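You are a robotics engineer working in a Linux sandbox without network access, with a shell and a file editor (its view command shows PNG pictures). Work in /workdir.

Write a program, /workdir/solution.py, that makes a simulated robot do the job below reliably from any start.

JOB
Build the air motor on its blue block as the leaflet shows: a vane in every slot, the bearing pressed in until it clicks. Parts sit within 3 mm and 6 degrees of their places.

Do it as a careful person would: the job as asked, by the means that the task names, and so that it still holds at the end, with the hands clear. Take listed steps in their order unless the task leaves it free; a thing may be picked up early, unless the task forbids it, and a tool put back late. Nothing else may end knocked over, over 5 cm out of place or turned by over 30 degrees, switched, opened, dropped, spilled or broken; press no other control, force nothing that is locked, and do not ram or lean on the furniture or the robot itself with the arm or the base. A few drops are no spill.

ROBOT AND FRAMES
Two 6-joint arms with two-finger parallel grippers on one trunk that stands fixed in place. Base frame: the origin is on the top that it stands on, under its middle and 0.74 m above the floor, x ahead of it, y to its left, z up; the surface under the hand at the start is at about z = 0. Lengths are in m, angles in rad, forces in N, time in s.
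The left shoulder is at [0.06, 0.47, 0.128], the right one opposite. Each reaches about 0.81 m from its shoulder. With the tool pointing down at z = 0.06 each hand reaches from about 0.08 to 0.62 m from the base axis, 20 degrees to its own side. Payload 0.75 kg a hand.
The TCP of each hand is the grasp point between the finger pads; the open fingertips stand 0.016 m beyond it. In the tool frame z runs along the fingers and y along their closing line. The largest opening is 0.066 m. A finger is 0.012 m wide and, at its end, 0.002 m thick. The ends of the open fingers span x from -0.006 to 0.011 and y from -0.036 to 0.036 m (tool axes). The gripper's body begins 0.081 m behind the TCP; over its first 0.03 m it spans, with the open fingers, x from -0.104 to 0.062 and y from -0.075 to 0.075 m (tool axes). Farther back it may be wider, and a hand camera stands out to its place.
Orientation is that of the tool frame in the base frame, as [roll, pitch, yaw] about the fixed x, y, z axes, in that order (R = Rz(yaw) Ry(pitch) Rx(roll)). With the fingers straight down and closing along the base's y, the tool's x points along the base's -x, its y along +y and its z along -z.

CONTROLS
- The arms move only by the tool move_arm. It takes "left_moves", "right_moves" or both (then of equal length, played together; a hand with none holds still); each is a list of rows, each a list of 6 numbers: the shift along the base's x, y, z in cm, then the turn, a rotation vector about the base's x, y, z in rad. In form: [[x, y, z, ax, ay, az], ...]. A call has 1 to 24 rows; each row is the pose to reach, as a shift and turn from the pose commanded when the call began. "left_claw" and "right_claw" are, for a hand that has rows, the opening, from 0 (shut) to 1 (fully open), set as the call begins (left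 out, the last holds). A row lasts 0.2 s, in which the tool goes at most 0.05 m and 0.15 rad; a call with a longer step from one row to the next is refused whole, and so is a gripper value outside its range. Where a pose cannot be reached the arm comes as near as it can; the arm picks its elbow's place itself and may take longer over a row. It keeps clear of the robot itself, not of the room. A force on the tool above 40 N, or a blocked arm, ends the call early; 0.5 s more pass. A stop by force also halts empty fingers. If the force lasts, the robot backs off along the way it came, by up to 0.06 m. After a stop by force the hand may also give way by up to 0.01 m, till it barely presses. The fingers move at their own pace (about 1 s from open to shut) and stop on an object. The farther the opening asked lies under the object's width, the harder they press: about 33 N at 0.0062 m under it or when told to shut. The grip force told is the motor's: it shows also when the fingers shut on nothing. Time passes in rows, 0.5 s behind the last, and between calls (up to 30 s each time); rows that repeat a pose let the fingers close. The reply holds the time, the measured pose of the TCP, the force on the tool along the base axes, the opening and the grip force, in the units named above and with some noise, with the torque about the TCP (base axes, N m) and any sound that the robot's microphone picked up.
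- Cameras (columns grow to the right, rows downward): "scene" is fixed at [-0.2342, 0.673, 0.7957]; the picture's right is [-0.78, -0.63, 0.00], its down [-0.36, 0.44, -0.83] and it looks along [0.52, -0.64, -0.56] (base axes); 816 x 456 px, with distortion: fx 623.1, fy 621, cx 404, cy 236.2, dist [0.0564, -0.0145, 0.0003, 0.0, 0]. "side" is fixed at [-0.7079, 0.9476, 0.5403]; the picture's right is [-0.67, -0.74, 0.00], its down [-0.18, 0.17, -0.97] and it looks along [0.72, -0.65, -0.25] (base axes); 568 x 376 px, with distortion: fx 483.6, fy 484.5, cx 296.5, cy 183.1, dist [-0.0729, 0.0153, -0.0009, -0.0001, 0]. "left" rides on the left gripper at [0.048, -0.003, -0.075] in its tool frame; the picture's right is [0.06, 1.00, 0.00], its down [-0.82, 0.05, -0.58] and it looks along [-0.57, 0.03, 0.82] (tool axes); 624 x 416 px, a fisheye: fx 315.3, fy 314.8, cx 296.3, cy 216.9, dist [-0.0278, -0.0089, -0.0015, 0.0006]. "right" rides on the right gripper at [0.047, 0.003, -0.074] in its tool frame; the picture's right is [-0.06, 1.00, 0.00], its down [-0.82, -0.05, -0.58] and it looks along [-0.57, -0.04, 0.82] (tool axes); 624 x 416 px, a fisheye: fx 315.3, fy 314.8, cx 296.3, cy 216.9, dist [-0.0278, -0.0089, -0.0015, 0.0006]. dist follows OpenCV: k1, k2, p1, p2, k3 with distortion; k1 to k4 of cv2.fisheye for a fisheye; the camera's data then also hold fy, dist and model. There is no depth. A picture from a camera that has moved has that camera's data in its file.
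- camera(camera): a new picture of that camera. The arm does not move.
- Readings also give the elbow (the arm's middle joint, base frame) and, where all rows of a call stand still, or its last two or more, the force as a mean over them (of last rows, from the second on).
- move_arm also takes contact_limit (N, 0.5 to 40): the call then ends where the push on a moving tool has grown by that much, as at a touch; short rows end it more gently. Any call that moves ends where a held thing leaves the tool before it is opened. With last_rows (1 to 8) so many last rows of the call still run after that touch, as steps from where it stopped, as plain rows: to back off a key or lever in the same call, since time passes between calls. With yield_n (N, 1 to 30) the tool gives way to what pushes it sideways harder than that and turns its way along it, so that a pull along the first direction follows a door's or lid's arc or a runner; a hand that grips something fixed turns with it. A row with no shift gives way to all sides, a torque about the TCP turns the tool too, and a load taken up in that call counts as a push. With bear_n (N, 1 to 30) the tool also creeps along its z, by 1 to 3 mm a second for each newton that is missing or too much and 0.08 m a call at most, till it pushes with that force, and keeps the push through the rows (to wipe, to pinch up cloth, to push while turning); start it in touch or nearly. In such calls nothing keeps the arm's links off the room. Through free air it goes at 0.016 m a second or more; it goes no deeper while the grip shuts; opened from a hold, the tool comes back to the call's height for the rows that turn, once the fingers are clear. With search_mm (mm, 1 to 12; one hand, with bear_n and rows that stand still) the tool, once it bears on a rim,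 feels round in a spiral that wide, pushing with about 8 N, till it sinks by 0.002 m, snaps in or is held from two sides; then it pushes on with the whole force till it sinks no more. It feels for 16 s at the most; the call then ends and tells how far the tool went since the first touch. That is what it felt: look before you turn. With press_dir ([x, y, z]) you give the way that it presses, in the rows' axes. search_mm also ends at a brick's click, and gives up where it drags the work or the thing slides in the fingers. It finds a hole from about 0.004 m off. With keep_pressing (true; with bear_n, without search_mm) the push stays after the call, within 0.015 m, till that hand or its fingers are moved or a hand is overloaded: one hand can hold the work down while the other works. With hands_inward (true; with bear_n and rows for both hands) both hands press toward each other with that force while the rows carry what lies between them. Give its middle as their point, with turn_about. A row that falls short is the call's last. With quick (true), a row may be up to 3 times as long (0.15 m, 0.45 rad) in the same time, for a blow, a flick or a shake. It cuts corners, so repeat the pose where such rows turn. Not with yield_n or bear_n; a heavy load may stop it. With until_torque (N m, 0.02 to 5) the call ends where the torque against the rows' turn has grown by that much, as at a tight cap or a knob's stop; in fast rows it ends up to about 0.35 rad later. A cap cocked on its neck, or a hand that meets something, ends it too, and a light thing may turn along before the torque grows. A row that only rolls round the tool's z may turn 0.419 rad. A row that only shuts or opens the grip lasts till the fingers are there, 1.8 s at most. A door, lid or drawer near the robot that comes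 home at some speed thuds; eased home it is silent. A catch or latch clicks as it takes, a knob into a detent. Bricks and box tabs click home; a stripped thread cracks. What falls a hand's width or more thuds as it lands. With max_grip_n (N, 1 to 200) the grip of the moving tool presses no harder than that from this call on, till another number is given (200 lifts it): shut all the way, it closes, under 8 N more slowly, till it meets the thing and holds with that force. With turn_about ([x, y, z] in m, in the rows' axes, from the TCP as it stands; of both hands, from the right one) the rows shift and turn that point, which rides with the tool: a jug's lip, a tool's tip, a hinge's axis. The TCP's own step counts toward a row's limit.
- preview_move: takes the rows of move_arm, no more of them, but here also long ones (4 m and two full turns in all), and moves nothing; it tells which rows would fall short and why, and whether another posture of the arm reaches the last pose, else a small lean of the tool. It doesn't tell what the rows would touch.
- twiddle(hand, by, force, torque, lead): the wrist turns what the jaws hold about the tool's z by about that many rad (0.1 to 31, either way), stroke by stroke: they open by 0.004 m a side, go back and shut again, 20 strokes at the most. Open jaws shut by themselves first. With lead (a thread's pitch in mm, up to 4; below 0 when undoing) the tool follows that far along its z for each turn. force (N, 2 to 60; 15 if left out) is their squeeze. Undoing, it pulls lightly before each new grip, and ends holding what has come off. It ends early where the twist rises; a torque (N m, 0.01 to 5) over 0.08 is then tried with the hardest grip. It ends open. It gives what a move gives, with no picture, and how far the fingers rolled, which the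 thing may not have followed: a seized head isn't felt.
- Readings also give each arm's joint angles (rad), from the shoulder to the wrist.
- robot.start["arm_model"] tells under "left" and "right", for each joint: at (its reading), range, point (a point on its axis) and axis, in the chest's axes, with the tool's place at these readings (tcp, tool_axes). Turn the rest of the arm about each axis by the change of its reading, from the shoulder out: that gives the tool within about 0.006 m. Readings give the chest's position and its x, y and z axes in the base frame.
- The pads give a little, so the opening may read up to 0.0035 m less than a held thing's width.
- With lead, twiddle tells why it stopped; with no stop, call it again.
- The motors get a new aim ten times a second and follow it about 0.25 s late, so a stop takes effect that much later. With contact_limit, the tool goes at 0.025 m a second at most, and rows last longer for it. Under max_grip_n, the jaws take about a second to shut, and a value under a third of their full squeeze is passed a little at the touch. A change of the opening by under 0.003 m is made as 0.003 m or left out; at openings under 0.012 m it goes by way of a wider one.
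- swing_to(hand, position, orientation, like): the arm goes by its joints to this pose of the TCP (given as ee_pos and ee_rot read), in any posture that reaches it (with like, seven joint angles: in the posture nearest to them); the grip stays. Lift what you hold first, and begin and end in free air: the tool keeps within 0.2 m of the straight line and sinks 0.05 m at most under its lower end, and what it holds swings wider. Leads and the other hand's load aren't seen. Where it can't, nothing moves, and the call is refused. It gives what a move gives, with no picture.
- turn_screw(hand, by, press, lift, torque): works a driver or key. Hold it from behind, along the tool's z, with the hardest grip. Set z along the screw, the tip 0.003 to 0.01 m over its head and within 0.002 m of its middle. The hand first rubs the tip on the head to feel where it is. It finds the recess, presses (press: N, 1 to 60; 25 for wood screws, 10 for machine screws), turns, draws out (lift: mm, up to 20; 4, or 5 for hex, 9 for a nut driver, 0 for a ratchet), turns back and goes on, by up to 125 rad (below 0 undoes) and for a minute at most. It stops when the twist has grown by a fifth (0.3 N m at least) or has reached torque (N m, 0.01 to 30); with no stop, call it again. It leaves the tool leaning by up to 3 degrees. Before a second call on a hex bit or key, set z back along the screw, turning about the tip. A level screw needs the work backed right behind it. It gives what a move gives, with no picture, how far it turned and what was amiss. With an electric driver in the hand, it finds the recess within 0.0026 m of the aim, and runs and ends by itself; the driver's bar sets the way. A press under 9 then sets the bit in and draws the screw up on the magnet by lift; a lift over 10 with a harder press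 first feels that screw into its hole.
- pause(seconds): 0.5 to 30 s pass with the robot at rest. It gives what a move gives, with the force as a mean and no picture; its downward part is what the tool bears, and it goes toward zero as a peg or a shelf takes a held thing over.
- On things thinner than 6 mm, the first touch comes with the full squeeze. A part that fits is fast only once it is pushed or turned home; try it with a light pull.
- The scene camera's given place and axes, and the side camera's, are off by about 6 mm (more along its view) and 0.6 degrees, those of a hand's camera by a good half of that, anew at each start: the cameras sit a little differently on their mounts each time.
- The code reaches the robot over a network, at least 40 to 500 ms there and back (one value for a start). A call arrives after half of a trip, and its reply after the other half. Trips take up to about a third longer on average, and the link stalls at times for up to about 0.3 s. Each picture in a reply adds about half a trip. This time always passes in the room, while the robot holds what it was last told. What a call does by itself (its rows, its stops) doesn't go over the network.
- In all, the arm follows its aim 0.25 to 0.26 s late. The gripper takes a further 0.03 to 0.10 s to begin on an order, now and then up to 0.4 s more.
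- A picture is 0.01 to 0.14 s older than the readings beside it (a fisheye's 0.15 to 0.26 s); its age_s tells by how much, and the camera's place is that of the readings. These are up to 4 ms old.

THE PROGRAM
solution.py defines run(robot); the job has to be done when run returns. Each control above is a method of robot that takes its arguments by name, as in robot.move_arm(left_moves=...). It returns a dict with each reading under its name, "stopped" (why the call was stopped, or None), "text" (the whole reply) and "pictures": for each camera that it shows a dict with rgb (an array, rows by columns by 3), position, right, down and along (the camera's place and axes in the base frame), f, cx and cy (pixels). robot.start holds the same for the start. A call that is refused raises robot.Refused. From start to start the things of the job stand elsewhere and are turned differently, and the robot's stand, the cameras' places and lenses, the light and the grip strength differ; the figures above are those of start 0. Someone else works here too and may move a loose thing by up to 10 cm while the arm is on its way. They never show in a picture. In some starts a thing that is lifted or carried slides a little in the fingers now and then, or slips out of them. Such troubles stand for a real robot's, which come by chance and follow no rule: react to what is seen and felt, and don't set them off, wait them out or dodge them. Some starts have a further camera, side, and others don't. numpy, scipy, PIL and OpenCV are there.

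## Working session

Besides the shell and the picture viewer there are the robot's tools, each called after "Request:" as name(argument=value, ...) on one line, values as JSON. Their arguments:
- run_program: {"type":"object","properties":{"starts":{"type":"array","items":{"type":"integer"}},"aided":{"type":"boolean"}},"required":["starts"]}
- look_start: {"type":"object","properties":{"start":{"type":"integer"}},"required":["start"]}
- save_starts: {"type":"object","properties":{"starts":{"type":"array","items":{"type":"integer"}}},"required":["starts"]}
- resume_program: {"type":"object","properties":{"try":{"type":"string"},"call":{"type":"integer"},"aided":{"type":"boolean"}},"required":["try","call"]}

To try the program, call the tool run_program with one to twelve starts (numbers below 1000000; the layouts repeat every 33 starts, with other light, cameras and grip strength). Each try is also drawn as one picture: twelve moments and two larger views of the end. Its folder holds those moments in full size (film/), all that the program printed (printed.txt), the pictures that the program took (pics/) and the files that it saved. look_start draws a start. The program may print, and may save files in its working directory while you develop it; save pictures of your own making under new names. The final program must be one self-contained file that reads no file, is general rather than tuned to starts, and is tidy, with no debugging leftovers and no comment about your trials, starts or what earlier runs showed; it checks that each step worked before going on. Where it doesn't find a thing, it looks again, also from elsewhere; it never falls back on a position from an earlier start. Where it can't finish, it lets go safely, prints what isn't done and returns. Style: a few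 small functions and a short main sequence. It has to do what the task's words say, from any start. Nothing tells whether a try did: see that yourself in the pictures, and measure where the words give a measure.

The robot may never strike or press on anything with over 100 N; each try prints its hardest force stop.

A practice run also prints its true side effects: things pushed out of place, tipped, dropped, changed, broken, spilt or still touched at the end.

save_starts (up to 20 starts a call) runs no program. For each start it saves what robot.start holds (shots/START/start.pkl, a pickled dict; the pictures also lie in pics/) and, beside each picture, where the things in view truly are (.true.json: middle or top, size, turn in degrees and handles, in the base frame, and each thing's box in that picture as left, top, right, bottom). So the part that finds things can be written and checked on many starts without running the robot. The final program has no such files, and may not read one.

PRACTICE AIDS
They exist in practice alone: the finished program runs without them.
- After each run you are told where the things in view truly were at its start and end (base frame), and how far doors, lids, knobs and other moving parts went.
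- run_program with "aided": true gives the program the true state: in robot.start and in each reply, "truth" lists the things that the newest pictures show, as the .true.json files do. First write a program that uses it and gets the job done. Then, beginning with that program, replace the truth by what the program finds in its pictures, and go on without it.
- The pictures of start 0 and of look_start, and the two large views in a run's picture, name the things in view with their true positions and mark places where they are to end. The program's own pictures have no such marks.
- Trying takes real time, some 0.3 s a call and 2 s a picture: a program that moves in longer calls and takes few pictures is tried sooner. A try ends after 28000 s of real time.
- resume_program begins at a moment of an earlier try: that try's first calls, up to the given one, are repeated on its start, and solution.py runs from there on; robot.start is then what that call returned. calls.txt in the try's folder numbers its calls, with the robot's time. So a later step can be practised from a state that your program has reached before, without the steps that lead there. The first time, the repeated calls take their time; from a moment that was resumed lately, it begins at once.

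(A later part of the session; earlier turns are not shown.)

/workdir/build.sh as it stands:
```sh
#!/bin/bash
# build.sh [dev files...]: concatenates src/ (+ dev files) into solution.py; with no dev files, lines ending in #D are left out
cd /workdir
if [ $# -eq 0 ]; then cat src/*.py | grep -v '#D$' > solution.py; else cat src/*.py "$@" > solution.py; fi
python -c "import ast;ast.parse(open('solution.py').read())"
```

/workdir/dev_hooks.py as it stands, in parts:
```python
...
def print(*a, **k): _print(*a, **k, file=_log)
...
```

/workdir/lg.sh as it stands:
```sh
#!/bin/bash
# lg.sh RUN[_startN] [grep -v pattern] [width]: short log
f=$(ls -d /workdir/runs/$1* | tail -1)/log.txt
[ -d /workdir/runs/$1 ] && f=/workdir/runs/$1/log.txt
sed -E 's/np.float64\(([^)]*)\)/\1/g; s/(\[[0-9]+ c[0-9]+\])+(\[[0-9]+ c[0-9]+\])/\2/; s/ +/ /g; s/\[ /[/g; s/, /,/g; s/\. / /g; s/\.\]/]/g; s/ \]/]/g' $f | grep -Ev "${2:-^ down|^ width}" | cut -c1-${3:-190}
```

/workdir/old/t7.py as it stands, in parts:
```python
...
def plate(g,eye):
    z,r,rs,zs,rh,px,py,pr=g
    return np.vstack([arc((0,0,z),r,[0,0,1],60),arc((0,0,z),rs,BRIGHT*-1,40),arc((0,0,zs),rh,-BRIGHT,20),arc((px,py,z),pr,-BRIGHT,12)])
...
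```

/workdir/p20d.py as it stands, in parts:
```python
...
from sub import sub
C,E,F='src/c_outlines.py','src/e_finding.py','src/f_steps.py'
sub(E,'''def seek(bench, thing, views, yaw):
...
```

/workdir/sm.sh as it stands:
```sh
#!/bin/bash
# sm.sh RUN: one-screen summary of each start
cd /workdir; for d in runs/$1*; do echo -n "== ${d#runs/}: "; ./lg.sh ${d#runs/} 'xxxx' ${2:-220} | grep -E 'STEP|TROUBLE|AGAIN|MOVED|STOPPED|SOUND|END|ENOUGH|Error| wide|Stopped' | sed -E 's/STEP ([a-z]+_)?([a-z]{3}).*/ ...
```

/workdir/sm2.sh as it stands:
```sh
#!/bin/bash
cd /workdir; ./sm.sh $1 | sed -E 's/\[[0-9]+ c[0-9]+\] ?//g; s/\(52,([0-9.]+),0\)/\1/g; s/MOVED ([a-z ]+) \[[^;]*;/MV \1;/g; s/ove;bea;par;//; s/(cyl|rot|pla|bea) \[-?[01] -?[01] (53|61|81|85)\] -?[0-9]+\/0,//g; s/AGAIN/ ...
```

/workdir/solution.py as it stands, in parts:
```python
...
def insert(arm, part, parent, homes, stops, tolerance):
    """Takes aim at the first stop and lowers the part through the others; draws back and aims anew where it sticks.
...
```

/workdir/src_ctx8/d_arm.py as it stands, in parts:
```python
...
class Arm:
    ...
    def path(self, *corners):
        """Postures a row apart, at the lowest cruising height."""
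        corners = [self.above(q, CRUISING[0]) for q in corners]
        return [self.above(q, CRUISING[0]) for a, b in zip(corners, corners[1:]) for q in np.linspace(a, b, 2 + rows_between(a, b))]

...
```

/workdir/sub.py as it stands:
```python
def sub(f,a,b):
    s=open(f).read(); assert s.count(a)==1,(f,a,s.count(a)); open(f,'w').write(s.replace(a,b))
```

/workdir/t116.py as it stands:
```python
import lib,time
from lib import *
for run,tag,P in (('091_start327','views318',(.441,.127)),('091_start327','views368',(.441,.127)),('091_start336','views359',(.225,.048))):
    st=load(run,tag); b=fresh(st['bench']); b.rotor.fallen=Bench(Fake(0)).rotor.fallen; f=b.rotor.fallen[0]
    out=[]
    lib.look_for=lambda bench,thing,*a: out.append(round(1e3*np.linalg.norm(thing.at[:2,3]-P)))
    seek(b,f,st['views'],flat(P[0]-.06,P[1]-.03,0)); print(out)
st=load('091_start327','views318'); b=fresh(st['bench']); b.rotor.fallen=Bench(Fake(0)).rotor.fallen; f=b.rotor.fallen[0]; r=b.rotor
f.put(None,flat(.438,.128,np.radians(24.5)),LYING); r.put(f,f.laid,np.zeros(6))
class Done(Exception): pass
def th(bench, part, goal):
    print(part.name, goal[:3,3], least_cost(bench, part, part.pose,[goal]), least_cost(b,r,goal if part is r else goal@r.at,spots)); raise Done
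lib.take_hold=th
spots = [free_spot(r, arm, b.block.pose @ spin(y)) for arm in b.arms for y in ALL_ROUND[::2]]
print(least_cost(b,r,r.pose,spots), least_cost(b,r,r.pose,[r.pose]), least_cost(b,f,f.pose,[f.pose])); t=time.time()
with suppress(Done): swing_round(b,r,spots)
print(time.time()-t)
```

Request:
run_program(starts=[335,337,338,339,340,341,342,343,344,345,364,369], aided=true)

```text
start 335: the program ran to its end; ended at 1341 s after 639 calls; force stops 0; side effects: none; picture: runs/093_start335/film.png
truly, at the start (base frame, m): motor bench block middle [0.303, 0.003, 0.017], turned 131.0 degrees; motor cylinder middle [0.11, -0.109, 0.023], turned 115.0 degrees; dowel pin middle [0.262, 0.154, 0.039], turned -120.0 degrees; motor rotor middle [0.156, -0.025, 0.042], turned -142.0 degrees; rotor vane middle [0.205, -0.273, 0.028], turned 28.0 degrees; rotor vane middle [0.222, -0.305, 0.028], turned 28.0 degrees; rotor vane middle [0.239, -0.337, 0.028], turned 28.0 degrees; rotor vane middle [0.255, -0.369, 0.028], turned 28.0 degrees; rotor vane middle [0.272, -0.401, 0.028], turned 28.0 degrees; rotor vane middle [0.289, -0.433, 0.028], turned 28.0 degrees; front end plate middle [0.205, -0.139, 0.006], turned -142.0 degrees; ball bearing middle [0.302, -0.19, 0.004], turned 67.0 degrees; vane holder middle [0.247, -0.353, 0.009], turned -62.0 degrees; rotor holder middle [0.281, 0.187, 0.01], turned -120.0 degrees; air motor leaflet middle [0.521, -0.124, 0.133], turned -92.0 degrees; fuse stand middle [0.225, 0.79, 0.007], turned 0.0 degrees
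truly, at the end (base frame, m): motor bench block middle [0.303, 0.003, 0.017], turned 131.0 degrees; motor cylinder middle [0.303, 0.003, 0.053], turned 132.0 degrees; dowel pin middle [0.285, -0.013, 0.048], turned -78.0 degrees; motor rotor middle [0.303, 0.003, 0.061], turned -168.0 degrees; rotor vane middle [0.308, 0.016, 0.052], turned 72.0 degrees; rotor vane middle [0.317, 0.006, 0.052], turned 12.0 degrees; rotor vane middle [0.313, -0.008, 0.052], turned 131.0 degrees; rotor vane middle [0.294, 0.013, 0.052], turned 132.0 degrees; rotor vane middle [0.299, -0.011, 0.052], turned 72.0 degrees; rotor vane middle [0.289, 0.0, 0.052], turned 12.0 degrees; front end plate middle [0.303, 0.003, 0.081], turned 132.0 degrees; ball bearing middle [0.303, 0.003, 0.085], turned 80.0 degrees; vane holder middle [0.253, -0.354, 0.009], turned -63.0 degrees; fuse stand middle [0.225, 0.79, 0.007], turned 0.0 degrees

start 337: the program ran to its end; ended at 1173 s after 644 calls; force stops 0; side effects: none; picture: runs/093_start337/film.png
truly, at the start (base frame, m): motor bench block middle [0.382, -0.178, 0.017], turned 57.0 degrees; motor cylinder middle [0.178, 0.049, 0.023], turned -100.0 degrees; dowel pin middle [0.267, 0.173, 0.039], turned -81.0 degrees; motor rotor middle [0.193, -0.074, 0.042], turned 34.0 degrees; rotor vane middle [0.158, -0.187, 0.028], turned -1.0 degrees; rotor vane middle [0.157, -0.223, 0.028], turned -1.0 degrees; rotor vane middle [0.157, -0.259, 0.028], turned -1.0 degrees; rotor vane middle [0.156, -0.295, 0.028], turned -1.0 degrees; rotor vane middle [0.156, -0.331, 0.028], turned -1.0 degrees; rotor vane middle [0.155, -0.367, 0.028], turned -1.0 degrees; front end plate middle [0.401, -0.385, 0.006], turned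 -40.0 degrees; ball bearing middle [0.318, -0.465, 0.004], turned -165.0 degrees; rotor holder middle [0.261, 0.211, 0.01], turned -81.0 degrees; fuse stand middle [0.275, 0.79, 0.007], turned 0.0 degrees; vane holder middle [0.156, -0.277, 0.009], turned -91.0 degrees
truly, at the end (base frame, m): motor bench block middle [0.382, -0.178, 0.017], turned 57.0 degrees; motor cylinder middle [0.382, -0.178, 0.053], turned 55.0 degrees; dowel pin middle [0.362, -0.164, 0.048], turned 177.0 degrees; motor rotor middle [0.382, -0.178, 0.061], turned -61.0 degrees; rotor vane middle [0.375, -0.165, 0.052], turned -62.0 degrees; rotor vane middle [0.367, -0.177, 0.052], turned -2.0 degrees; rotor vane middle [0.389, -0.166, 0.052], turned 59.0 degrees; rotor vane middle [0.374, -0.191, 0.052], turned 58.0 degrees; rotor vane middle [0.397, -0.178, 0.052], turned 178.0 degrees; rotor vane middle [0.389, -0.19, 0.052], turned -62.0 degrees; front end plate middle [0.382, -0.177, 0.081], turned 56.0 degrees; ball bearing middle [0.382, -0.177, 0.085], turned -140.0 degrees; fuse stand middle [0.275, 0.79, 0.007], turned 0.0 degrees; vane holder middle [0.185, -0.257, 0.009], turned -89.0 degrees

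start 338: the program ran to its end; ended at 1380 s after 700 calls; force stops 0; side effects: none; picture: runs/093_start338/film.png
truly, at the start (base frame, m): motor bench block middle [0.298, -0.091, 0.017], turned 156.0 degrees; motor cylinder middle [0.116, -0.002, 0.023], turned 46.0 degrees; dowel pin middle [0.308, 0.137, 0.039], turned -78.0 degrees; motor rotor middle [0.354, 0.043, 0.042], turned 88.0 degrees; rotor vane middle [0.289, -0.224, 0.028], turned -8.0 degrees; rotor vane middle [0.285, -0.26, 0.028], turned -8.0 degrees; rotor vane middle [0.28, -0.296, 0.028], turned -8.0 degrees; rotor vane middle [0.275, -0.331, 0.028], turned -8.0 degrees; rotor vane middle [0.27, -0.367, 0.028], turned -8.0 degrees; rotor vane middle [0.265, -0.402, 0.028], turned -8.0 degrees; front end plate middle [0.182, -0.315, 0.006], turned -176.0 degrees; ball bearing middle [0.368, -0.267, 0.004], turned -42.0 degrees; vane holder middle [0.277, -0.313, 0.009], turned -98.0 degrees; rotor holder middle [0.3, 0.174, 0.01], turned -78.0 degrees; fuse stand middle [0.225, 0.74, 0.007], turned 0.0 degrees; air motor leaflet middle [0.543, -0.029, 0.133], turned -90.0 degrees
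truly, at the end (base frame, m): motor bench block middle [0.298, -0.091, 0.017], turned 156.0 degrees; motor cylinder middle [0.297, -0.091, 0.053], turned 156.0 degrees; dowel pin middle [0.288, -0.113, 0.048], turned -55.0 degrees; motor rotor middle [0.298, -0.091, 0.061], turned 99.0 degrees; rotor vane middle [0.3, -0.105, 0.052], turned 98.0 degrees; rotor vane middle [0.286, -0.1, 0.052], turned 37.0 degrees; rotor vane middle [0.311, -0.096, 0.052], turned 159.0 degrees; rotor vane middle [0.285, -0.086, 0.052], turned -21.0 degrees; rotor vane middle [0.309, -0.082, 0.052], turned 38.0 degrees; front end plate middle [0.298, -0.091, 0.081], turned 155.0 degrees; ball bearing middle [0.298, -0.091, 0.085], turned 24.0 degrees; fuse stand middle [0.225, 0.74, 0.007], turned 0.0 degrees; vane holder middle [0.28, -0.316, 0.009], turned -100.0 degrees

start 339: the program ran to its end; ended at 1233 s after 639 calls; force stops 0; side effects: none; picture: runs/093_start339/film.png
truly, at the start (base frame, m): motor bench block middle [0.354, -0.122, 0.017], turned 73.0 degrees; motor cylinder middle [0.115, 0.097, 0.023], turned -130.0 degrees; dowel pin middle [0.313, 0.188, 0.039], turned -102.0 degrees; motor rotor middle [0.135, 0.231, 0.042], turned -101.0 degrees; rotor vane middle [0.358, -0.266, 0.028], turned 12.0 degrees; rotor vane middle [0.366, -0.301, 0.028], turned 12.0 degrees; rotor vane middle [0.373, -0.336, 0.028], turned 12.0 degrees; rotor vane middle [0.381, -0.371, 0.028], turned 12.0 degrees; rotor vane middle [0.389, -0.407, 0.028], turned 12.0 degrees; rotor vane middle [0.397, -0.442, 0.028], turned 12.0 degrees; front end plate middle [0.106, -0.069, 0.006], turned 140.0 degrees; ball bearing middle [0.275, -0.523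, 0.004], turned 156.0 degrees; vane holder middle [0.377, -0.354, 0.009], turned -78.0 degrees; rotor holder middle [0.321, 0.225, 0.01], turned -102.0 degrees; fuse stand middle [0.275, 0.79, 0.007], turned 0.0 degrees
truly, at the end (base frame, m): motor bench block middle [0.354, -0.122, 0.017], turned 73.0 degrees; motor cylinder middle [0.353, -0.123, 0.053], turned 73.0 degrees; dowel pin middle [0.33, -0.116, 0.048], turned -50.0 degrees; motor rotor middle [0.354, -0.122, 0.061], turned -167.0 degrees; rotor vane middle [0.363, -0.132, 0.052], turned 133.0 degrees; rotor vane middle [0.368, -0.119, 0.052], turned -167.0 degrees; rotor vane middle [0.349, -0.136, 0.052], turned 73.0 degrees; rotor vane middle [0.358, -0.109, 0.052], turned 72.0 degrees; rotor vane middle [0.339, -0.126, 0.052], turned 14.0 degrees; rotor vane middle [0.344, -0.112, 0.052], turned -48.0 degrees; front end plate middle [0.354, -0.122, 0.081], turned 75.0 degrees; ball bearing middle [0.354, -0.122, 0.085], turned -128.0 degrees; vane holder middle [0.379, -0.356, 0.009], turned -77.0 degrees; fuse stand middle [0.275, 0.79, 0.007], turned 0.0 degrees

start 340: the program ran to its end; ended at 1321 s after 687 calls; force stops 0; side effects: none; picture: runs/093_start340/film.png
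truly, at the start (base frame, m): motor bench block middle [0.295, -0.085, 0.017], turned 6.0 degrees; motor cylinder middle [0.17, 0.295, 0.023], turned 91.0 degrees; dowel pin middle [0.274, 0.055, 0.039], turned -107.0 degrees; motor rotor middle [0.381, 0.04, 0.042], turned -132.0 degrees; rotor vane middle [0.154, -0.16, 0.028], turned 6.0 degrees; rotor vane middle [0.158, -0.196, 0.028], turned 6.0 degrees; rotor vane middle [0.162, -0.232, 0.028], turned 6.0 degrees; rotor vane middle [0.165, -0.267, 0.028], turned 6.0 degrees; rotor vane middle [0.169, -0.303, 0.028], turned 6.0 degrees; rotor vane middle [0.172, -0.339, 0.028], turned 6.0 degrees; front end plate middle [0.306, -0.431, 0.006], turned 24.0 degrees; ball bearing middle [0.298, -0.243, 0.004], turned -22.0 degrees; fuse stand middle [0.225, 0.74, 0.007], turned 0.0 degrees; vane holder middle [0.163, -0.25, 0.009], turned -84.0 degrees; rotor holder middle [0.285, 0.091, 0.01], turned -107.0 degrees
truly, at the end (base frame, m): motor bench block middle [0.295, -0.085, 0.017], turned 6.0 degrees; motor cylinder middle [0.295, -0.084, 0.053], turned 7.0 degrees; dowel pin middle [0.292, -0.06, 0.048], turned -119.0 degrees; motor rotor middle [0.295, -0.084, 0.061], turned -115.0 degrees; rotor vane middle [0.289, -0.097, 0.052], turned 65.0 degrees; rotor vane middle [0.303, -0.097, 0.052], turned 124.0 degrees; rotor vane middle [0.279, -0.086, 0.052], turned 5.0 degrees; rotor vane middle [0.309, -0.083, 0.052], turned -175.0 degrees; rotor vane middle [0.287, -0.073, 0.052], turned 125.0 degrees; rotor vane middle [0.301, -0.072, 0.052], turned -115.0 degrees; front end plate middle [0.295, -0.084, 0.081], turned 6.0 degrees; ball bearing middle [0.295, -0.084, 0.085], turned -16.0 degrees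; fuse stand middle [0.225, 0.74, 0.007], turned 0.0 degrees; vane holder middle [0.168, -0.243, 0.009], turned -84.0 degrees

start 341: the program ran to its end; ended at 1192 s after 673 calls; force stops 0; side effects: none; picture: runs/093_start341/film.png
truly, at the start (base frame, m): motor bench block middle [0.355, -0.111, 0.017], turned 89.0 degrees; motor cylinder middle [0.323, -0.24, 0.023], turned 157.0 degrees; dowel pin middle [0.284, 0.188, 0.039], turned -118.0 degrees; motor rotor middle [0.348, 0.034, 0.042], turned 120.0 degrees; rotor vane middle [0.167, -0.264, 0.028], turned 17.0 degrees; rotor vane middle [0.177, -0.298, 0.028], turned 17.0 degrees; rotor vane middle [0.187, -0.332, 0.028], turned 17.0 degrees; rotor vane middle [0.198, -0.367, 0.028], turned 17.0 degrees; rotor vane middle [0.208, -0.401, 0.028], turned 17.0 degrees; rotor vane middle [0.219, -0.436, 0.028], turned 17.0 degrees; front end plate middle [0.323, -0.351, 0.006], turned -35.0 degrees; ball bearing middle [0.249, -0.154, 0.004], turned -82.0 degrees; vane holder middle [0.193, -0.35, 0.009], turned -73.0 degrees; rotor holder middle [0.302, 0.222, 0.01], turned -118.0 degrees; fuse stand middle [0.275, 0.79, 0.007], turned 0.0 degrees
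truly, at the end (base frame, m): motor bench block middle [0.355, -0.111, 0.017], turned 89.0 degrees; motor cylinder middle [0.354, -0.111, 0.053], turned 89.0 degrees; dowel pin middle [0.33, -0.111, 0.048], turned -61.0 degrees; motor rotor middle [0.355, -0.111, 0.061], turned -149.0 degrees; rotor vane middle [0.355, -0.096, 0.052], turned -92.0 degrees; rotor vane middle [0.341, -0.103, 0.052], turned 148.0 degrees; front end plate middle [0.355, -0.111, 0.081], turned 90.0 degrees; ball bearing middle [0.355, -0.111, 0.085], turned -83.0 degrees; vane holder middle [0.197, -0.347, 0.009], turned -73.0 degrees; fuse stand middle [0.275, 0.79, 0.007], turned 0.0 degrees

start 342: the program ran to its end; ended at 1284 s after 677 calls; force stops 0; side effects: none; picture: runs/093_start342/film.png
truly, at the start (base frame, m): motor bench block middle [0.198, -0.223, 0.017], turned 94.0 degrees; motor cylinder middle [0.223, -0.102, 0.023], turned 129.0 degrees; dowel pin middle [0.366, -0.014, 0.039], turned -69.0 degrees; motor rotor middle [0.365, 0.161, 0.042], turned -170.0 degrees; rotor vane middle [0.272, -0.355, 0.028], turned -15.0 degrees; rotor vane middle [0.263, -0.389, 0.028], turned -15.0 degrees; rotor vane middle [0.253, -0.424, 0.028], turned -15.0 degrees; rotor vane middle [0.244, -0.459, 0.028], turned -15.0 degrees; rotor vane middle [0.235, -0.494, 0.028], turned -15.0 degrees; rotor vane middle [0.226, -0.529, 0.028], turned -15.0 degrees; front end plate middle [0.402, -0.209, 0.006], turned 63.0 degrees; ball bearing middle [0.376, -0.406, 0.004], turned -71.0 degrees; vane holder middle [0.249, -0.442, 0.009], turned -105.0 degrees; fuse stand middle [0.275, 0.69, 0.007], turned 0.0 degrees; air motor leaflet middle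 [0.606, -0.307, 0.133], turned -93.0 degrees
truly, at the end (base frame, m): motor bench block middle [0.198, -0.224, 0.017], turned 94.0 degrees; motor cylinder middle [0.197, -0.224, 0.053], turned 92.0 degrees; motor rotor middle [0.197, -0.223, 0.061], turned 156.0 degrees; rotor vane middle [0.185, -0.218, 0.052], turned -26.0 degrees; rotor vane middle [0.186, -0.232, 0.052], turned 35.0 degrees; rotor vane middle [0.196, -0.21, 0.052], turned -85.0 degrees; rotor vane middle [0.199, -0.238, 0.052], turned 94.0 degrees; rotor vane middle [0.209, -0.215, 0.052], turned -144.0 degrees; rotor vane middle [0.21, -0.229, 0.052], turned 156.0 degrees; front end plate middle [0.197, -0.223, 0.081], turned 96.0 degrees; ball bearing middle [0.197, -0.223, 0.085], turned -8.0 degrees; vane holder middle [0.249, -0.442, 0.009], turned -105.0 degrees; fuse stand middle [0.275, 0.69, 0.007], turned 0.0 degrees

start 343: the program ran to its end; ended at 1054 s after 611 calls; force stops 0; side effects: none; picture: runs/093_start343/film.png
truly, at the start (base frame, m): motor bench block middle [0.378, -0.084, 0.017], turned 3.0 degrees; motor cylinder middle [0.258, -0.146, 0.023], turned -32.0 degrees; dowel pin middle [0.396, 0.044, 0.039], turned -102.0 degrees; motor rotor middle [0.175, -0.257, 0.042], turned 66.0 degrees; rotor vane middle [0.373, -0.209, 0.028], turned -3.0 degrees; rotor vane middle [0.371, -0.245, 0.028], turned -3.0 degrees; rotor vane middle [0.369, -0.281, 0.028], turned -3.0 degrees; rotor vane middle [0.368, -0.317, 0.028], turned -3.0 degrees; rotor vane middle [0.366, -0.353, 0.028], turned -3.0 degrees; rotor vane middle [0.364, -0.389, 0.028], turned -3.0 degrees; front end plate middle [0.282, -0.465, 0.006], turned 66.0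 degrees; ball bearing middle [0.306, -0.22, 0.004], turned 175.0 degrees; fuse stand middle [0.275, 0.69, 0.007], turned 0.0 degrees; vane holder middle [0.368, -0.299, 0.009], turned -93.0 degrees; air motor leaflet middle [0.581, -0.277, 0.133], turned -96.0 degrees; rotor holder middle [0.404, 0.081, 0.01], turned -102.0 degrees
truly, at the end (base frame, m): motor bench block middle [0.378, -0.084, 0.017], turned 3.0 degrees; motor cylinder middle [0.377, -0.083, 0.053], turned 1.0 degrees; dowel pin middle [0.377, -0.059, 0.048], turned -122.0 degrees; motor rotor middle [0.378, -0.083, 0.061], turned 62.0 degrees; rotor vane middle [0.385, -0.07, 0.052], turned 61.0 degrees; rotor vane middle [0.37, -0.072, 0.052], turned -58.0 degrees; rotor vane middle [0.391, -0.083, 0.052], turned 2.0 degrees; rotor vane middle [0.363, -0.084, 0.052], turned 2.0 degrees; rotor vane middle [0.386, -0.096, 0.052], turned 121.0 degrees; rotor vane middle [0.371, -0.096, 0.052], turned 61.0 degrees; front end plate middle [0.378, -0.083, 0.081], turned 2.0 degrees; ball bearing middle [0.378, -0.083, 0.085], turned -152.0 degrees; vane holder middle [0.369, -0.301, 0.009], turned -93.0 degrees

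start 344: the program ran to its end; ended at 1261 s after 709 calls; force stops 0; side effects: none; picture: runs/093_start344/film.png
truly, at the start (base frame, m): motor bench block middle [0.207, -0.092, 0.017], turned -172.0 degrees; motor cylinder middle [0.176, 0.032, 0.023], turned 77.0 degrees; dowel pin middle [0.304, 0.102, 0.039], turned -85.0 degrees; motor rotor middle [0.392, 0.083, 0.042], turned -136.0 degrees; rotor vane middle [0.182, -0.2, 0.028], turned -5.0 degrees; rotor vane middle [0.179, -0.236, 0.028], turned -5.0 degrees; rotor vane middle [0.176, -0.272, 0.028], turned -5.0 degrees; rotor vane middle [0.173, -0.308, 0.028], turned -5.0 degrees; rotor vane middle [0.171, -0.344, 0.028], turned -5.0 degrees; rotor vane middle [0.168, -0.38, 0.028], turned -5.0 degrees; front end plate middle [0.327, -0.25, 0.006], turned -93.0 degrees; ball bearing middle [0.254, -0.254, 0.004], turned 147.0 degrees; vane holder middle [0.175, -0.29, 0.009], turned -95.0 degrees; rotor holder middle [0.3, 0.14, 0.01], turned -85.0 degrees
truly, at the end (base frame, m): motor bench block middle [0.207, -0.092, 0.017], turned -172.0 degrees; motor cylinder middle [0.208, -0.093, 0.053], turned -172.0 degrees; dowel pin middle [0.211, -0.117, 0.048], turned -49.0 degrees; motor rotor middle [0.207, -0.092, 0.061], turned 2.0 degrees; rotor vane middle [0.221, -0.092, 0.052], turned -180.0 degrees; rotor vane middle [0.192, -0.093, 0.052], turned 0.0 degrees; rotor vane middle [0.214, -0.08, 0.052], turned 60.0 degrees; rotor vane middle [0.199, -0.08, 0.052], turned -60.0 degrees; rotor vane middle [0.2, -0.106, 0.052], turned -121.0 degrees; rotor vane middle [0.215, -0.105, 0.052], turned -61.0 degrees; front end plate middle [0.207, -0.092, 0.081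], turned -172.0 degrees; ball bearing middle [0.207, -0.092, 0.085], turned -145.0 degrees; vane holder middle [0.206, -0.267, 0.009], turned -93.0 degrees

start 345: the program ran to its end; ended at 1530 s after 771 calls; force stops 0; side effects: none; picture: runs/093_start345/film.png
truly, at the start (base frame, m): motor bench block middle [0.416, 0.014, 0.017], turned 150.0 degrees; motor cylinder middle [0.117, 0.295, 0.023], turned -78.0 degrees; dowel pin middle [0.301, 0.183, 0.039], turned -82.0 degrees; motor rotor middle [0.238, -0.041, 0.042], turned 60.0 degrees; rotor vane middle [0.265, -0.179, 0.028], turned -4.0 degrees; rotor vane middle [0.263, -0.215, 0.028], turned -4.0 degrees; rotor vane middle [0.261, -0.251, 0.028], turned -4.0 degrees; rotor vane middle [0.258, -0.287, 0.028], turned -4.0 degrees; rotor vane middle [0.256, -0.323, 0.028], turned -4.0 degrees; rotor vane middle [0.254, -0.359, 0.028], turned -4.0 degrees; front end plate middle [0.104, -0.166, 0.006], turned 52.0 degrees; ball bearing middle [0.365, -0.201, 0.004], turned -34.0 degrees; rotor holder middle [0.296, 0.22, 0.01], turned -82.0 degrees; vane holder middle [0.259, -0.269, 0.009], turned -94.0 degrees; air motor leaflet middle [0.614, -0.03, 0.133], turned -90.0 degrees
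truly, at the end (base frame, m): motor bench block middle [0.416, 0.013, 0.017], turned 150.0 degrees; motor cylinder middle [0.417, 0.013, 0.053], turned 150.0 degrees; dowel pin middle [0.404, -0.008, 0.048], turned -4.0 degrees; motor rotor middle [0.416, 0.013, 0.061], turned 33.0 degrees; rotor vane middle [0.417, -0.001, 0.052], turned 93.0 degrees; rotor vane middle [0.416, 0.028, 0.052], turned 93.0 degrees; rotor vane middle [0.404, 0.005, 0.052], turned 34.0 degrees; rotor vane middle [0.402, 0.02, 0.052], turned -26.0 degrees; rotor vane middle [0.43, 0.022, 0.052], turned 34.0 degrees; rotor vane middle [0.431, 0.006, 0.052], turned -26.0 degrees; front end plate middle [0.416, 0.013, 0.081], turned 151.0 degrees; ball bearing middle [0.416, 0.013, 0.085], turned -65.0 degrees; vane holder middle [0.26, -0.26, 0.009], turned -94.0 degrees

start 364: the program ran to its end; ended at 1287 s after 662 calls; force stops 0; side effects: none; picture: runs/093_start364/film.png
truly, at the start (base frame, m): motor bench block middle [0.155, 0.015, 0.017], turned -52.0 degrees; motor cylinder middle [0.305, -0.106, 0.023], turned -164.0 degrees; dowel pin middle [0.285, 0.052, 0.039], turned -96.0 degrees; motor rotor middle [0.203, 0.165, 0.02], turned -98.0 degrees; rotor vane middle [0.313, -0.281, 0.028], turned -11.0 degrees; rotor vane middle [0.306, -0.317, 0.028], turned -11.0 degrees; rotor vane middle [0.299, -0.352, 0.028], turned -11.0 degrees; rotor vane middle [0.293, -0.387, 0.028], turned -11.0 degrees; rotor vane middle [0.286, -0.423, 0.028], turned -11.0 degrees; rotor vane middle [0.28, -0.458, 0.028], turned -11.0 degrees; front end plate middle [0.4, -0.215, 0.006], turned -116.0 degrees; ball bearing middle [0.167, -0.269, 0.004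], turned 124.0 degrees; vane holder middle [0.296, -0.37, 0.009], turned -101.0 degrees; fuse stand middle [0.275, 0.79, 0.007], turned 0.0 degrees
truly, at the end (base frame, m): motor bench block middle [0.155, 0.015, 0.017], turned -52.0 degrees; motor cylinder middle [0.155, 0.015, 0.053], turned -52.0 degrees; dowel pin middle [0.174, 0.03, 0.048], turned -173.0 degrees; motor rotor middle [0.155, 0.015, 0.061], turned 9.0 degrees; rotor vane middle [0.16, 0.028, 0.052], turned 70.0 degrees; rotor vane middle [0.169, 0.017, 0.052], turned -171.0 degrees; rotor vane middle [0.146, 0.026, 0.052], turned 129.0 degrees; rotor vane middle [0.163, 0.004, 0.052], turned 129.0 degrees; rotor vane middle [0.149, 0.001, 0.052], turned 69.0 degrees; front end plate middle [0.155, 0.015, 0.081], turned -52.0 degrees; ball bearing middle [0.155, 0.015, 0.085], turned 134.0 degrees; vane holder middle [0.298, -0.372, 0.009], turned -101.0 degrees

start 369: the program ran to its end; ended at 1303 s after 660 calls; force stops 0; side effects: none; picture: runs/093_start369/film.png
truly, at the start (base frame, m): motor bench block middle [0.136, -0.108, 0.017], turned 164.0 degrees; motor cylinder middle [0.232, 0.04, 0.023], turned -34.0 degrees; dowel pin middle [0.201, 0.16, 0.039], turned -126.0 degrees; motor rotor middle [0.307, 0.167, 0.02], turned 58.0 degrees; rotor vane middle [0.297, -0.277, 0.028], turned 15.0 degrees; rotor vane middle [0.306, -0.312, 0.028], turned 15.0 degrees; rotor vane middle [0.315, -0.347, 0.028], turned 15.0 degrees; rotor vane middle [0.325, -0.381, 0.028], turned 15.0 degrees; rotor vane middle [0.334, -0.416, 0.028], turned 15.0 degrees; rotor vane middle [0.343, -0.451, 0.028], turned 15.0 degrees; front end plate middle [0.403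, -0.121, 0.006], turned 126.0 degrees; ball bearing middle [0.429, -0.379, 0.004], turned -16.0 degrees; vane holder middle [0.32, -0.364, 0.009], turned -75.0 degrees; rotor holder middle [0.223, 0.191, 0.01], turned -126.0 degrees; fuse stand middle [0.275, 0.79, 0.007], turned 0.0 degrees
truly, at the end (base frame, m): motor bench block middle [0.136, -0.108, 0.017], turned 164.0 degrees; motor cylinder middle [0.136, -0.108, 0.053], turned 164.0 degrees; dowel pin middle [0.129, -0.131, 0.048], turned -137.0 degrees; motor rotor middle [0.136, -0.108, 0.061], turned -17.0 degrees; rotor vane middle [0.146, -0.099, 0.052], turned -139.0 degrees; rotor vane middle [0.133, -0.094, 0.052], turned -79.0 degrees; rotor vane middle [0.149, -0.112, 0.052], turned 161.0 degrees; rotor vane middle [0.123, -0.104, 0.052], turned -19.0 degrees; rotor vane middle [0.139, -0.122, 0.052], turned 102.0 degrees; rotor vane middle [0.125, -0.118, 0.052], turned 42.0 degrees; front end plate middle [0.136, -0.107, 0.081], turned 163.0 degrees; ball bearing middle [0.136, -0.107, 0.085], turned 60.0 degrees; vane holder middle [0.321, -0.369, 0.009], turned -76.0 degrees
```

```bash
cd /workdir; cp final_v19a.py solution.py; ls -d runs/093*| wc -l; ./sm2.sh 093 420; diff -r src src_ctx20c && echo same; grep -h "lower rotor" runs/093*/log.txt | sed -E 's/.*lower rotor ([-0-9.]+).*\(([0-9]+), ([0-9]+)\)\].*/\1 \2 \3/' | awk '$1>2{printf "%.0f ", $3-(0.45*$2-4)} END{print ""}'
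```

```text
12
== 093_start335: pin;cyl;pin;rot;rot;van;van;van;van;van;van;van;pla;bea;bea;snap;END 639 1848 [pin [0 24 48] 150/0,[13.5,13.9,14.3,14.3,14.6,14.9]];
== 093_start337: pin;A;A;cyl;pin;rot;rot;van;MV vane holder;van;van;van;van;van;van;pla;bea;bea;snap;END 644 1657 [pin [1 24 48] 119/1,[13.9,13.9,14.8,15.0,15.0,15.3]];
== 093_start338: pin;cyl; A;pin;w;rot;rot;van;van;van;van;van;van;van;pla;bea;bea;snap;END 700 1997 [pin [0 24 48] 149/0,[13.9,13.9,14.1,14.2,14.3,15.0]];
== 093_start339: pin;cyl;pin;rot;rot;van;van;van;van;van;van;van;pla;bea;bea;snap;END 639 1662 [pin [-1 25 48] -123/0,[13.5,13.6,14.1,14.3,14.9,15.5]];
== 093_start340: pin;cyl;A;pin;rot;w;rot;van;van;van;van;van;van;van;pla;bea;bea;snap;END 687 1819 [pin [0 25 48] -125/1,[13.4,14.1,14.3,14.4,14.4,16.0]];
== 093_start341: pin;cyl;pin;w;rot;rot;van;van;A;A;van;van;van;van;van;pla;bea;bea;snap;END 673 1697 [pin [0 25 48] -150/0,[13.9,14.8,15.0,15.0,15.3,16.1]];
== 093_start342: pin;w;cyl; A;pin;rot;w;rot;van;van;van;van;van; A;van;van;pla;bea;bea;snap;END 677 1789 [pin [1 25 48] 148/1,[13.0,14.0,14.1,14.2,14.3,14.4]];
== 093_start343: pin;cyl;pin;rot;rot;van;van;van;van;van;van;van;pla;bea;bea;snap;END 611 1488 [pin [0 25 48] -125/0,[13.0,13.9,14.4,14.4,15.0,15.7]];
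== 093_start344: pin;cyl;w;pin;rot;rot;van;MV vane holder;van;van;van;van;van;van;pla;bea;bea;snap;END 709 1723 [pin [0 25 48] 122/0,[13.9,14.0,14.4,15.0,15.3,15.7]];
== 093_start345: pin;cyl; A;!a place is out of reach;!a place is out of reach;pin;rot;rot;van;van;van;van;van; A;van;van;pla;bea;bea;snap;END 771 2159 [pin [0 24 48] -154/1,[14.0,14.4,15.0,15.7,16.6,16.6]];
== 093_start364: pin;cyl;pin;rot;MV motor rotor;w;!lying rotor cannot be seen;rot;van;van;van;van;van;van;van;pla;bea;bea;snap;END 662 1763 [pin [0 24 48] -121/0,[13.6,13.9,14.1,14.2,15.1,15.2]];
== 093_start369: pin;cyl;w;pin;rot;rot;van;van;van;van;van;van;van;pla;bea;bea;snap;END 660 1794 [pin [0 24 48] 58/0,[13.5,13.6,13.6,14.3,14.3,14.9]];
same
36 30 21 17 20 20 25 19 10 13 9 11 27 17 15 12 15 6 19 11 12 10 10 9 36 24 18 14 17 17 33 27 27 22 20 20 27 21 22 21 19 16 30 17 15 9 10 10 46 37 28 28 28 20 39 31 29 27 14 23 9 8 8 9 11 10 32 32 29 31 24 25 
```

```bash
cd /workdir; ./lg.sh 093_start345 '^ width' 175 | awk '/STEP set_cylinder/,/STEP press_pin/' | sed -E 's/\[[0-9]+ c([0-9]+)\]/c\1/' | grep -v -E "guesses|truth|down"
```

```text
STEP set_cylinder
c150 spot cylinder True 146 121 [-0.03 0.78] true-off [-5 -1] -0
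 relay cylinder [2.95 3.28] 2.33 [array([0.13,0]),array([0.18,0.13])]
plan cylinder left 3.03 lean 0.3 [-1.51 -0.17 2.48 0.24 1.06 0.51] [-0.88 0.64 1.18 -0.1 1.04 -2.69]
c154 settle cylinder [-0.7 -0.8 11.5 3.9 2.7] [(125,101)]
c156 settle cylinder [0.6 -0.5 -1 4.6 2.7] [(126,101)]
c159 round [-0.35 -0.07 0.9 3.46 1.17] [(120,97)]
 held 114 97 [0.18 0.28 -0.13 8.33 1.2] true [6 1 1] tilt 1
c168 lean True 2 [0.84 24.83 61.85] 0.011 (111,99) ['pin [0 26 58] -155/3']
 peek cylinder 114 87 [0.03 0.01 0.03 1.07 -0.28] true [6 4 -1] tilt 3
c172 settle cylinder [0.1 0.8 10.8 1.9 -2.3] [(40,40),(114,90)]
c174 settle cylinder [0.8 -1.4 -2.7 2.7 -1.5] [(50,50),(114,91)]
c176 settle cylinder [-0.3 -0.3 2.9 1.7 7.1] [(46,46),(114,93)]
c178 settle cylinder [-0.4 -1.1 0.7 4.9 1.3] [(50,50),(114,91)]
c180 settle cylinder [-0.2 0.2 2 2.5 -0.1] [(45,45),(114,93)]
c182 lower cylinder 60.1 [-0.4 0 1.9 6.8 0.2] 1.0 [(50,50),(114,89)] true [5 4 -0] tilt 2
c184 lower cylinder 56.6 [-0.9 0.9 1.6 10.9 2.6] 4.0 [(49,49),(114,30)] true [6 3 -1] tilt 9
 AGAIN
c191 lean True 3 [-2.31 30.63 58.35] 0.103 (169,149) ['pin [-2 28 57] -155/6']
c193 peek cylinder 137 110 [-3.04 3.3 0.01 139.84 3.06] true [5 4 0] tilt 9
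 peek cylinder 136 103 [-0.15 0.11 0.05 4.51 5.25] true [6 4 -0] tilt 8
TROUBLE set_cylinder a place is out of reach
c202 spot block True 101 99 [0.02 -0.11] true-off [-6 -5] 1
TROUBLE set_cylinder a place is out of reach
c215 spot cylinder True 146 117 [-0.44 0.77] true-off [-5 -3] 0
 relay cylinder [2.92 3.22] 2.21 [array([0.13,0]),array([0.18,0.13])]
plan cylinder left 2.91 lean 0.3 [-1.27 0.38 1.74 0.09 1.31 0.16] [-0.88 0.64 1.18 -0.11 1.04 -2.68]
c218 settle cylinder [-1.2 0.9 10.9 2.7 6.2] [(123,102)]
c220 settle cylinder [0.2 -0.2 0.8 3.6 -6] [(128,97)]
c223 round [-0.22 0.1 -0.51 4.8 2.67] [(121,88)]
 held 116 95 [0.05 0.45 -0.08 9.59 1.6] true [6 2 -0] tilt 0
c232 lean True 2 [-2.03 31.54 57.79] 0.111 (124,110) ['pin [-2 28 57] -155/6']
 peek cylinder 116 93 [0.01 0.01 -0.08 0.66 1] true [6 5 -1] tilt 6
c236 settle cylinder [-0.5 -1.3 15.5 16.2 0.4] [(39,39),(116,91)]
c238 settle cylinder [-0.2 0.7 0.8 2.3 -2] [(41,41),(116,87)]
c240 settle cylinder [-0.5 -0.3 -5.3 8.7 -2.4] [(50,50),(116,89)]
c242 settle cylinder [0.1 1 -4.8 8.1 0.3] [(43,43),(116,90)]
c244 settle cylinder [0.7 -0 -3.2 2.9 1.4] [(45,45),(116,94)]
c246 lower cylinder 60.2 [0 -0.1 -1.1 4.9 2.5] 2.1 [(49,49),(116,94)] true [6 5 -1] tilt 7
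c248 lower cylinder 56.7 [-0.7 0.5 -0.2 0.3 -5.4] 1.0 [(49,48),(116,89)] true [5 5 -2] tilt 7
c250 lower cylinder 52.7 [0.9 -0.1 -0.4 0.8 -4.5] 1.4 [(50,50),(116,94)] true [6 4 -1] tilt 7
c252 lower cylinder 48.7 [1 1.2 0.4 4.3 -3.1] 0.0 [(49,49),(116,89)] true [6 4 -1] tilt 4
c254 lower cylinder 43.7 [0.2 1.2 0.8 3.6 3] -0.7 [(53,52),(116,94)] true [6 5 -1] tilt 1
c256 lower cylinder 35.7 [1 0 0.3 2.2 2.1] -2.2 [(54,54),(116,97)] true [5 5 -1] tilt 0
c258 lower cylinder 22.0 [0.7 -0.3 5.6 7.4 3.5] 2.2 [(56,56),(116,90)] true [6 4 -1] tilt 1
c260 lower cylinder 9.0 [0.5 0.3 4.8 6.5 -4.1] 1.9 [(72,72),(116,82)] true [6 5 -0] tilt 1
c262 lower cylinder 2.0 [-0.1 0.2 2 7.2 -4.6] 3.1 [(69,68),(116,87)] true [6 4 -0] tilt 1
c264 lower cylinder -3.0 [-0.1 0.3 3 3.5 1.1] 6.3 [(67,67),(86,66)] true [6 4 -0] tilt 0
c270 placed cylinder [-0.14 0.13 -0.29 0.15 4.16] [(87,86),(19,14),(100,74)] ['cyl [-1 1 53] 0/0','pin [-1 25 58] -155/0',[]]
CHECKPOINT s5 call 270
STEP press_pin
```

```bash
cd /workdir && ./build.sh && cp solution.py final_v20a.py && cp -r src src_ctx20 && wc solution.py; awk 'length>125' solution.py; python3 -m pyflakes solution.py 2>&1 | head; grep -n -E "print\(|open\(|DEV|truth|checkpoint|LASTSCORE" solution.py; grep -n "#" solution.py | grep -v -- "-----"; diff final_v19a.py solution.py; python3 - <<'E'
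import ast,builtins,symtable
src=open('solution.py').read(); ns={}; exec(src,ns)
def walk(t):
    for s in t.get_symbols():
        if s.is_global() and s.is_referenced() and s.get_name() not in ns and not hasattr(builtins,s.get_name()): print('undefined',t.get_name(),s.get_name())
    for c in t.get_children(): walk(c)
walk(symtable.symtable(src,'s','exec'))
import re
print('unused',[n for n in ns if not n.startswith('__') and len(re.findall(r'\b'+n+r'\b',src))<2])
E
```

```text
 1919 11877 91998 solution.py
python3.13: No module named pyflakes
1914:            print(f'Stopped, as {trouble}. Not done:', ', '.join(step.__name__.replace('_', ' ') for step in STEPS[done:]))
644:    # seeing
686:    # moving
1746:# A vane goes in leaning outwards, with its foot at the slot's bottom: the fingers then get down past the shaft.
352,354c352,353
<     shaft = placed(flat(0.028, 0, 0), oblong(13.5, 5.5, 22, BLUE, 2.5))
<     body = placed(flat(-0.0075, 0, 0), oblong(22, 17, 30, BLUE, 4))
<     return [shaft[shaft[:, 0] > 0.015], body[(body[:, 0] < 0.014) | (np.abs(body[:, 1]) > 0.007)]]
---
>     shaft, body = placed(flat(0.0355, 0, 0), oblong(13.5, 5.5, 22, BLUE, 2.5)), oblong(22, 17, 30, BLUE, 4)
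>     return [shaft[shaft[:, 0] > 0.0225], body[(body[:, 0] < 0.0215) | (np.abs(body[:, 1]) > 0.007)]]
496c495
<     def __init__(self, name, outline, foot, angle, pattern):
---
>     def __init__(self, name, outline, foot, angle, pattern, size=(0, 0, 0, 0), across=0.0):
501c500,501
<         super().__init__(name, partial(self.tipped, outline), pattern=pattern, turns=np.arange(0, TURN, 0.15))
---
>         super().__init__(name, partial(self.tipped, outline), pattern=pattern, turns=np.arange(0, TURN, 0.15), size=size)
>         self.sides = [spin(across), spin(across + np.pi)] if self.width else []
527,528c527,529
<                            pattern=[rotor_face(STEEL), arc((0, 0, 56), 19.5, BLUE, 24)], size=(12, 83, 70, 34))
<         self.rotor.fallen = [Fallen('lying rotor', lying_rotor_outline, (-41.5, 0, 20), np.pi / 2, lying_rotor_pattern())]
---
>                            pattern=[rotor_face(STEEL), arc((0, 0, 56), 19.5, BLUE, 24)], size=(12, 83, 66, 26))
>         self.rotor.fallen = [Fallen('lying rotor', lying_rotor_outline, (-34, 0, 20), np.pi / 2, lying_rotor_pattern(),
>                                     size=(39.5, 40, 19, 54))]
530c531
<             oblong(x, y, 29, -BRIGHT, 5) for x, y in ((23, 29), (27, 32))])]
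---
>             oblong(x, y, 29, -BRIGHT, 5) for x, y in ((23, 29), (27, 32))], size=(45, 58, 52, 60), across=np.pi / 2)]
999c1000
<     survey(bench, [thing])
---
>     survey(bench, [part for part in bench.loose if thing in (part, *part.fallen)])
1007,1009c1008,1010
< def seek(bench, thing, views, yaw):
<     """Checks the likeliest places in the views from close by."""
<     places, tried = [], []
---
> def seek(bench, thing, views, former):
>     """Checks the likeliest places in the views from close by; those near a former pose are likelier."""
>     places, tried, yaw = [], [], 0
1012c1013
<             if other.known and other.parent is None and other not in bench.stack[:-2]:
---
>             if other.known and other.parent is None and not (other is bench.block and thing in bench.plate.fallen):
1014a1016,1017
>     if former is not None:
>         yaw, places = yaw_of(former), [(score - min(np.hypot(*(at - former)[:2, 3]), 0.25), at) for score, at in places]
1025c1028
<     before, yaws = snapshot(*things), [yaw_of(thing.pose) if thing.known else 0 for thing in things]
---
>     before, poses = snapshot(*things), [thing.pose if thing.known else None for thing in things]
1030c1033
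<         for thing, former in zip(things, yaws):
---
>         for thing, former in zip(things, poses):
1182,1183c1185,1187
<         leans, sides = np.arange(-1.1, 1.11, 0.1), sides[::12]
<         if part is bench.rotor and tilt_of(seats[0]) < 1:
---
>         raised = tilt_of(seats[0]) < 1
>         leans, sides = np.linspace(-1, 1, 23) * (1.1 if raised else 1.8), sides[::12]
>         if part is bench.rotor and raised:
1347a1352
> STEPS_ROUND = np.array([0, 1, -1, 2, -2, 3, -3])
1570,1584c1575,1595
<     """Turns a lying part on the table if it cannot be stood up as it lies."""
<     def turned(angle):
<         return part.parent.pose @ spin(angle) @ part.at
< 
<     def cost(angle):
<         there = turned(angle)
<         return 0.3 * abs(angle) + least_cost(bench, part, there, seats) + 0.2 * least_cost(bench, part, part.pose, [there])
< 
<     if least_cost(bench, part, part.pose, seats) == np.inf:
<         turn = min((0.7, -0.7, 1.4, -1.4, 2.1, -2.1), key=cost)
<         arm, grip = take_hold(bench, part, turned(turn))
<         arm.follow([arm.readings_for(up(0.001) @ turned(angle) @ grip) for angle in np.linspace(0, turn, 20)])
<         part.parent.put(None, part.parent.pose @ spin(turn), LYING)
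<         let_go(arm, part)
<         locate(bench, part.parent)
---
>     """Turns and shifts a lying part on the table, clear of its neighbours, so that it can be stood up."""
>     fallen, others = part.parent, KDTree(bench.obstacles(part)[:, :2])
>     handles, points = {part: part.at, fallen: np.eye(4)}, apply(inverse(fallen.at), part.points)
> 
>     def way(move):
>         return [flat(x, y, 0) @ fallen.at @ spin(turn) for x, y, turn in np.linspace(0, move, 20)]
> 
>     def cost(option):
>         handle, *move = option
>         room, end = [others.query(apply(T, points)[:, :2])[0].min() for T in way(move)], way(move)[-1]
>         if room[-1] < 0.008 or min(room) < min(room[0] - 0.004, 0.008):
>             return np.inf
>         return (np.abs(move) @ [8, 8, 0.5] + min(least_cost(bench, part, end @ part.at, seats), 100 - 100 * room[-1])
>                 + least_cost(bench, handle, handle.pose, [end @ handles[handle]]))
> 
>     handle, *move = min(product(handles, (0, 0.04, -0.04), (0, 0.04, -0.04), 0.7 * STEPS_ROUND), key=cost)
>     arm, grip = take_hold(bench, handle, way(move)[-1] @ handles[handle])
>     arm.follow([arm.readings_for(up(0.001) @ T @ handles[handle] @ grip) for T in way(move)])
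>     fallen.put(None, way(move)[-1], LYING)
>     let_go(arm, handle)
>     locate(bench, fallen)
1590c1601,1603
<     swing_round(bench, part, spots)
---
>     for _ in range(2):
>         if part.lying and least_cost(bench, part, part.pose, spots) == np.inf:
>             swing_round(bench, part, spots)
1653,1655d1665
< 
< STEPS_ROUND = np.array([0, 1, -1, 2, -2, 3, -3])
< 
undefined top x
undefined top z
undefined top yaw
undefined top slot
undefined top half
unused ['run']
```

```bash
cd /workdir && python3 - <<'E'
import sys; sys.path.insert(0,'.')
from sub import sub
E='src/e_finding.py'
sub(E,'''    places, tried, yaw = [], [], 0
''','''    places, tried, yaw = [], [], 0
    may_lean_on = bench.block if thing in (bench.plate, *bench.plate.fallen) else None
''')
sub(E,"not (other is bench.block and thing in bench.plate.fallen):","other is not may_lean_on:")
E
./build.sh && cp solution.py final_v20a.py && rm -r src_ctx20 && cp -r src src_ctx20; awk 'length>125' solution.py; grep -n -A20 "^def seek" solution.py; timeout 300 python3 t116.py
```

```text
1008:def seek(bench, thing, views, former):
1009-    """Checks the likeliest places in the views from close by; those near a former pose are likelier."""
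1010-    places, tried, yaw = [], [], 0
1011-    may_lean_on = bench.block if thing in (bench.plate, *bench.plate.fallen) else None
1012-    for point, picture in views:
1013-        for other in bench.things:
1014-            if other.known and other.parent is None and other is not may_lean_on:
1015-                picture.blank(other.points)
1016-        places += search(picture, thing, around(point, 0.27))
1017-    if former is not None:
1018-        yaw, places = yaw_of(former), [(score - min(np.hypot(*(at - former)[:2, 3]), 0.25), at) for score, at in places]
1019-    for _, at in sorted(places, key=lambda place: -place[0]):
1020-        if len(tried) < 4 and all(np.linalg.norm((at - other)[:2, 3]) > 0.02 for other in tried):
1021-            tried.append(at)
1022-            if look_for(bench, thing.put(None, facing(thing, at, yaw), LYING), 0.1, 0.025):
1023-                return
1024-    thing.put(None, None, LYING)
1025-
1026-
1027-def survey(bench, things):
1028-    """Looks over the whole table for the things, and once more with the hands turned."""
[3, 55, 265, 491]
[1, 439, 262, 59]
[7, 144, 110, 190]
inf 1.9241882435790956 1.5443035825008926
lying rotor [0.4  0.17 0.  ] 1.4762368566685349 3.195379583935673
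15.243605852127075
```

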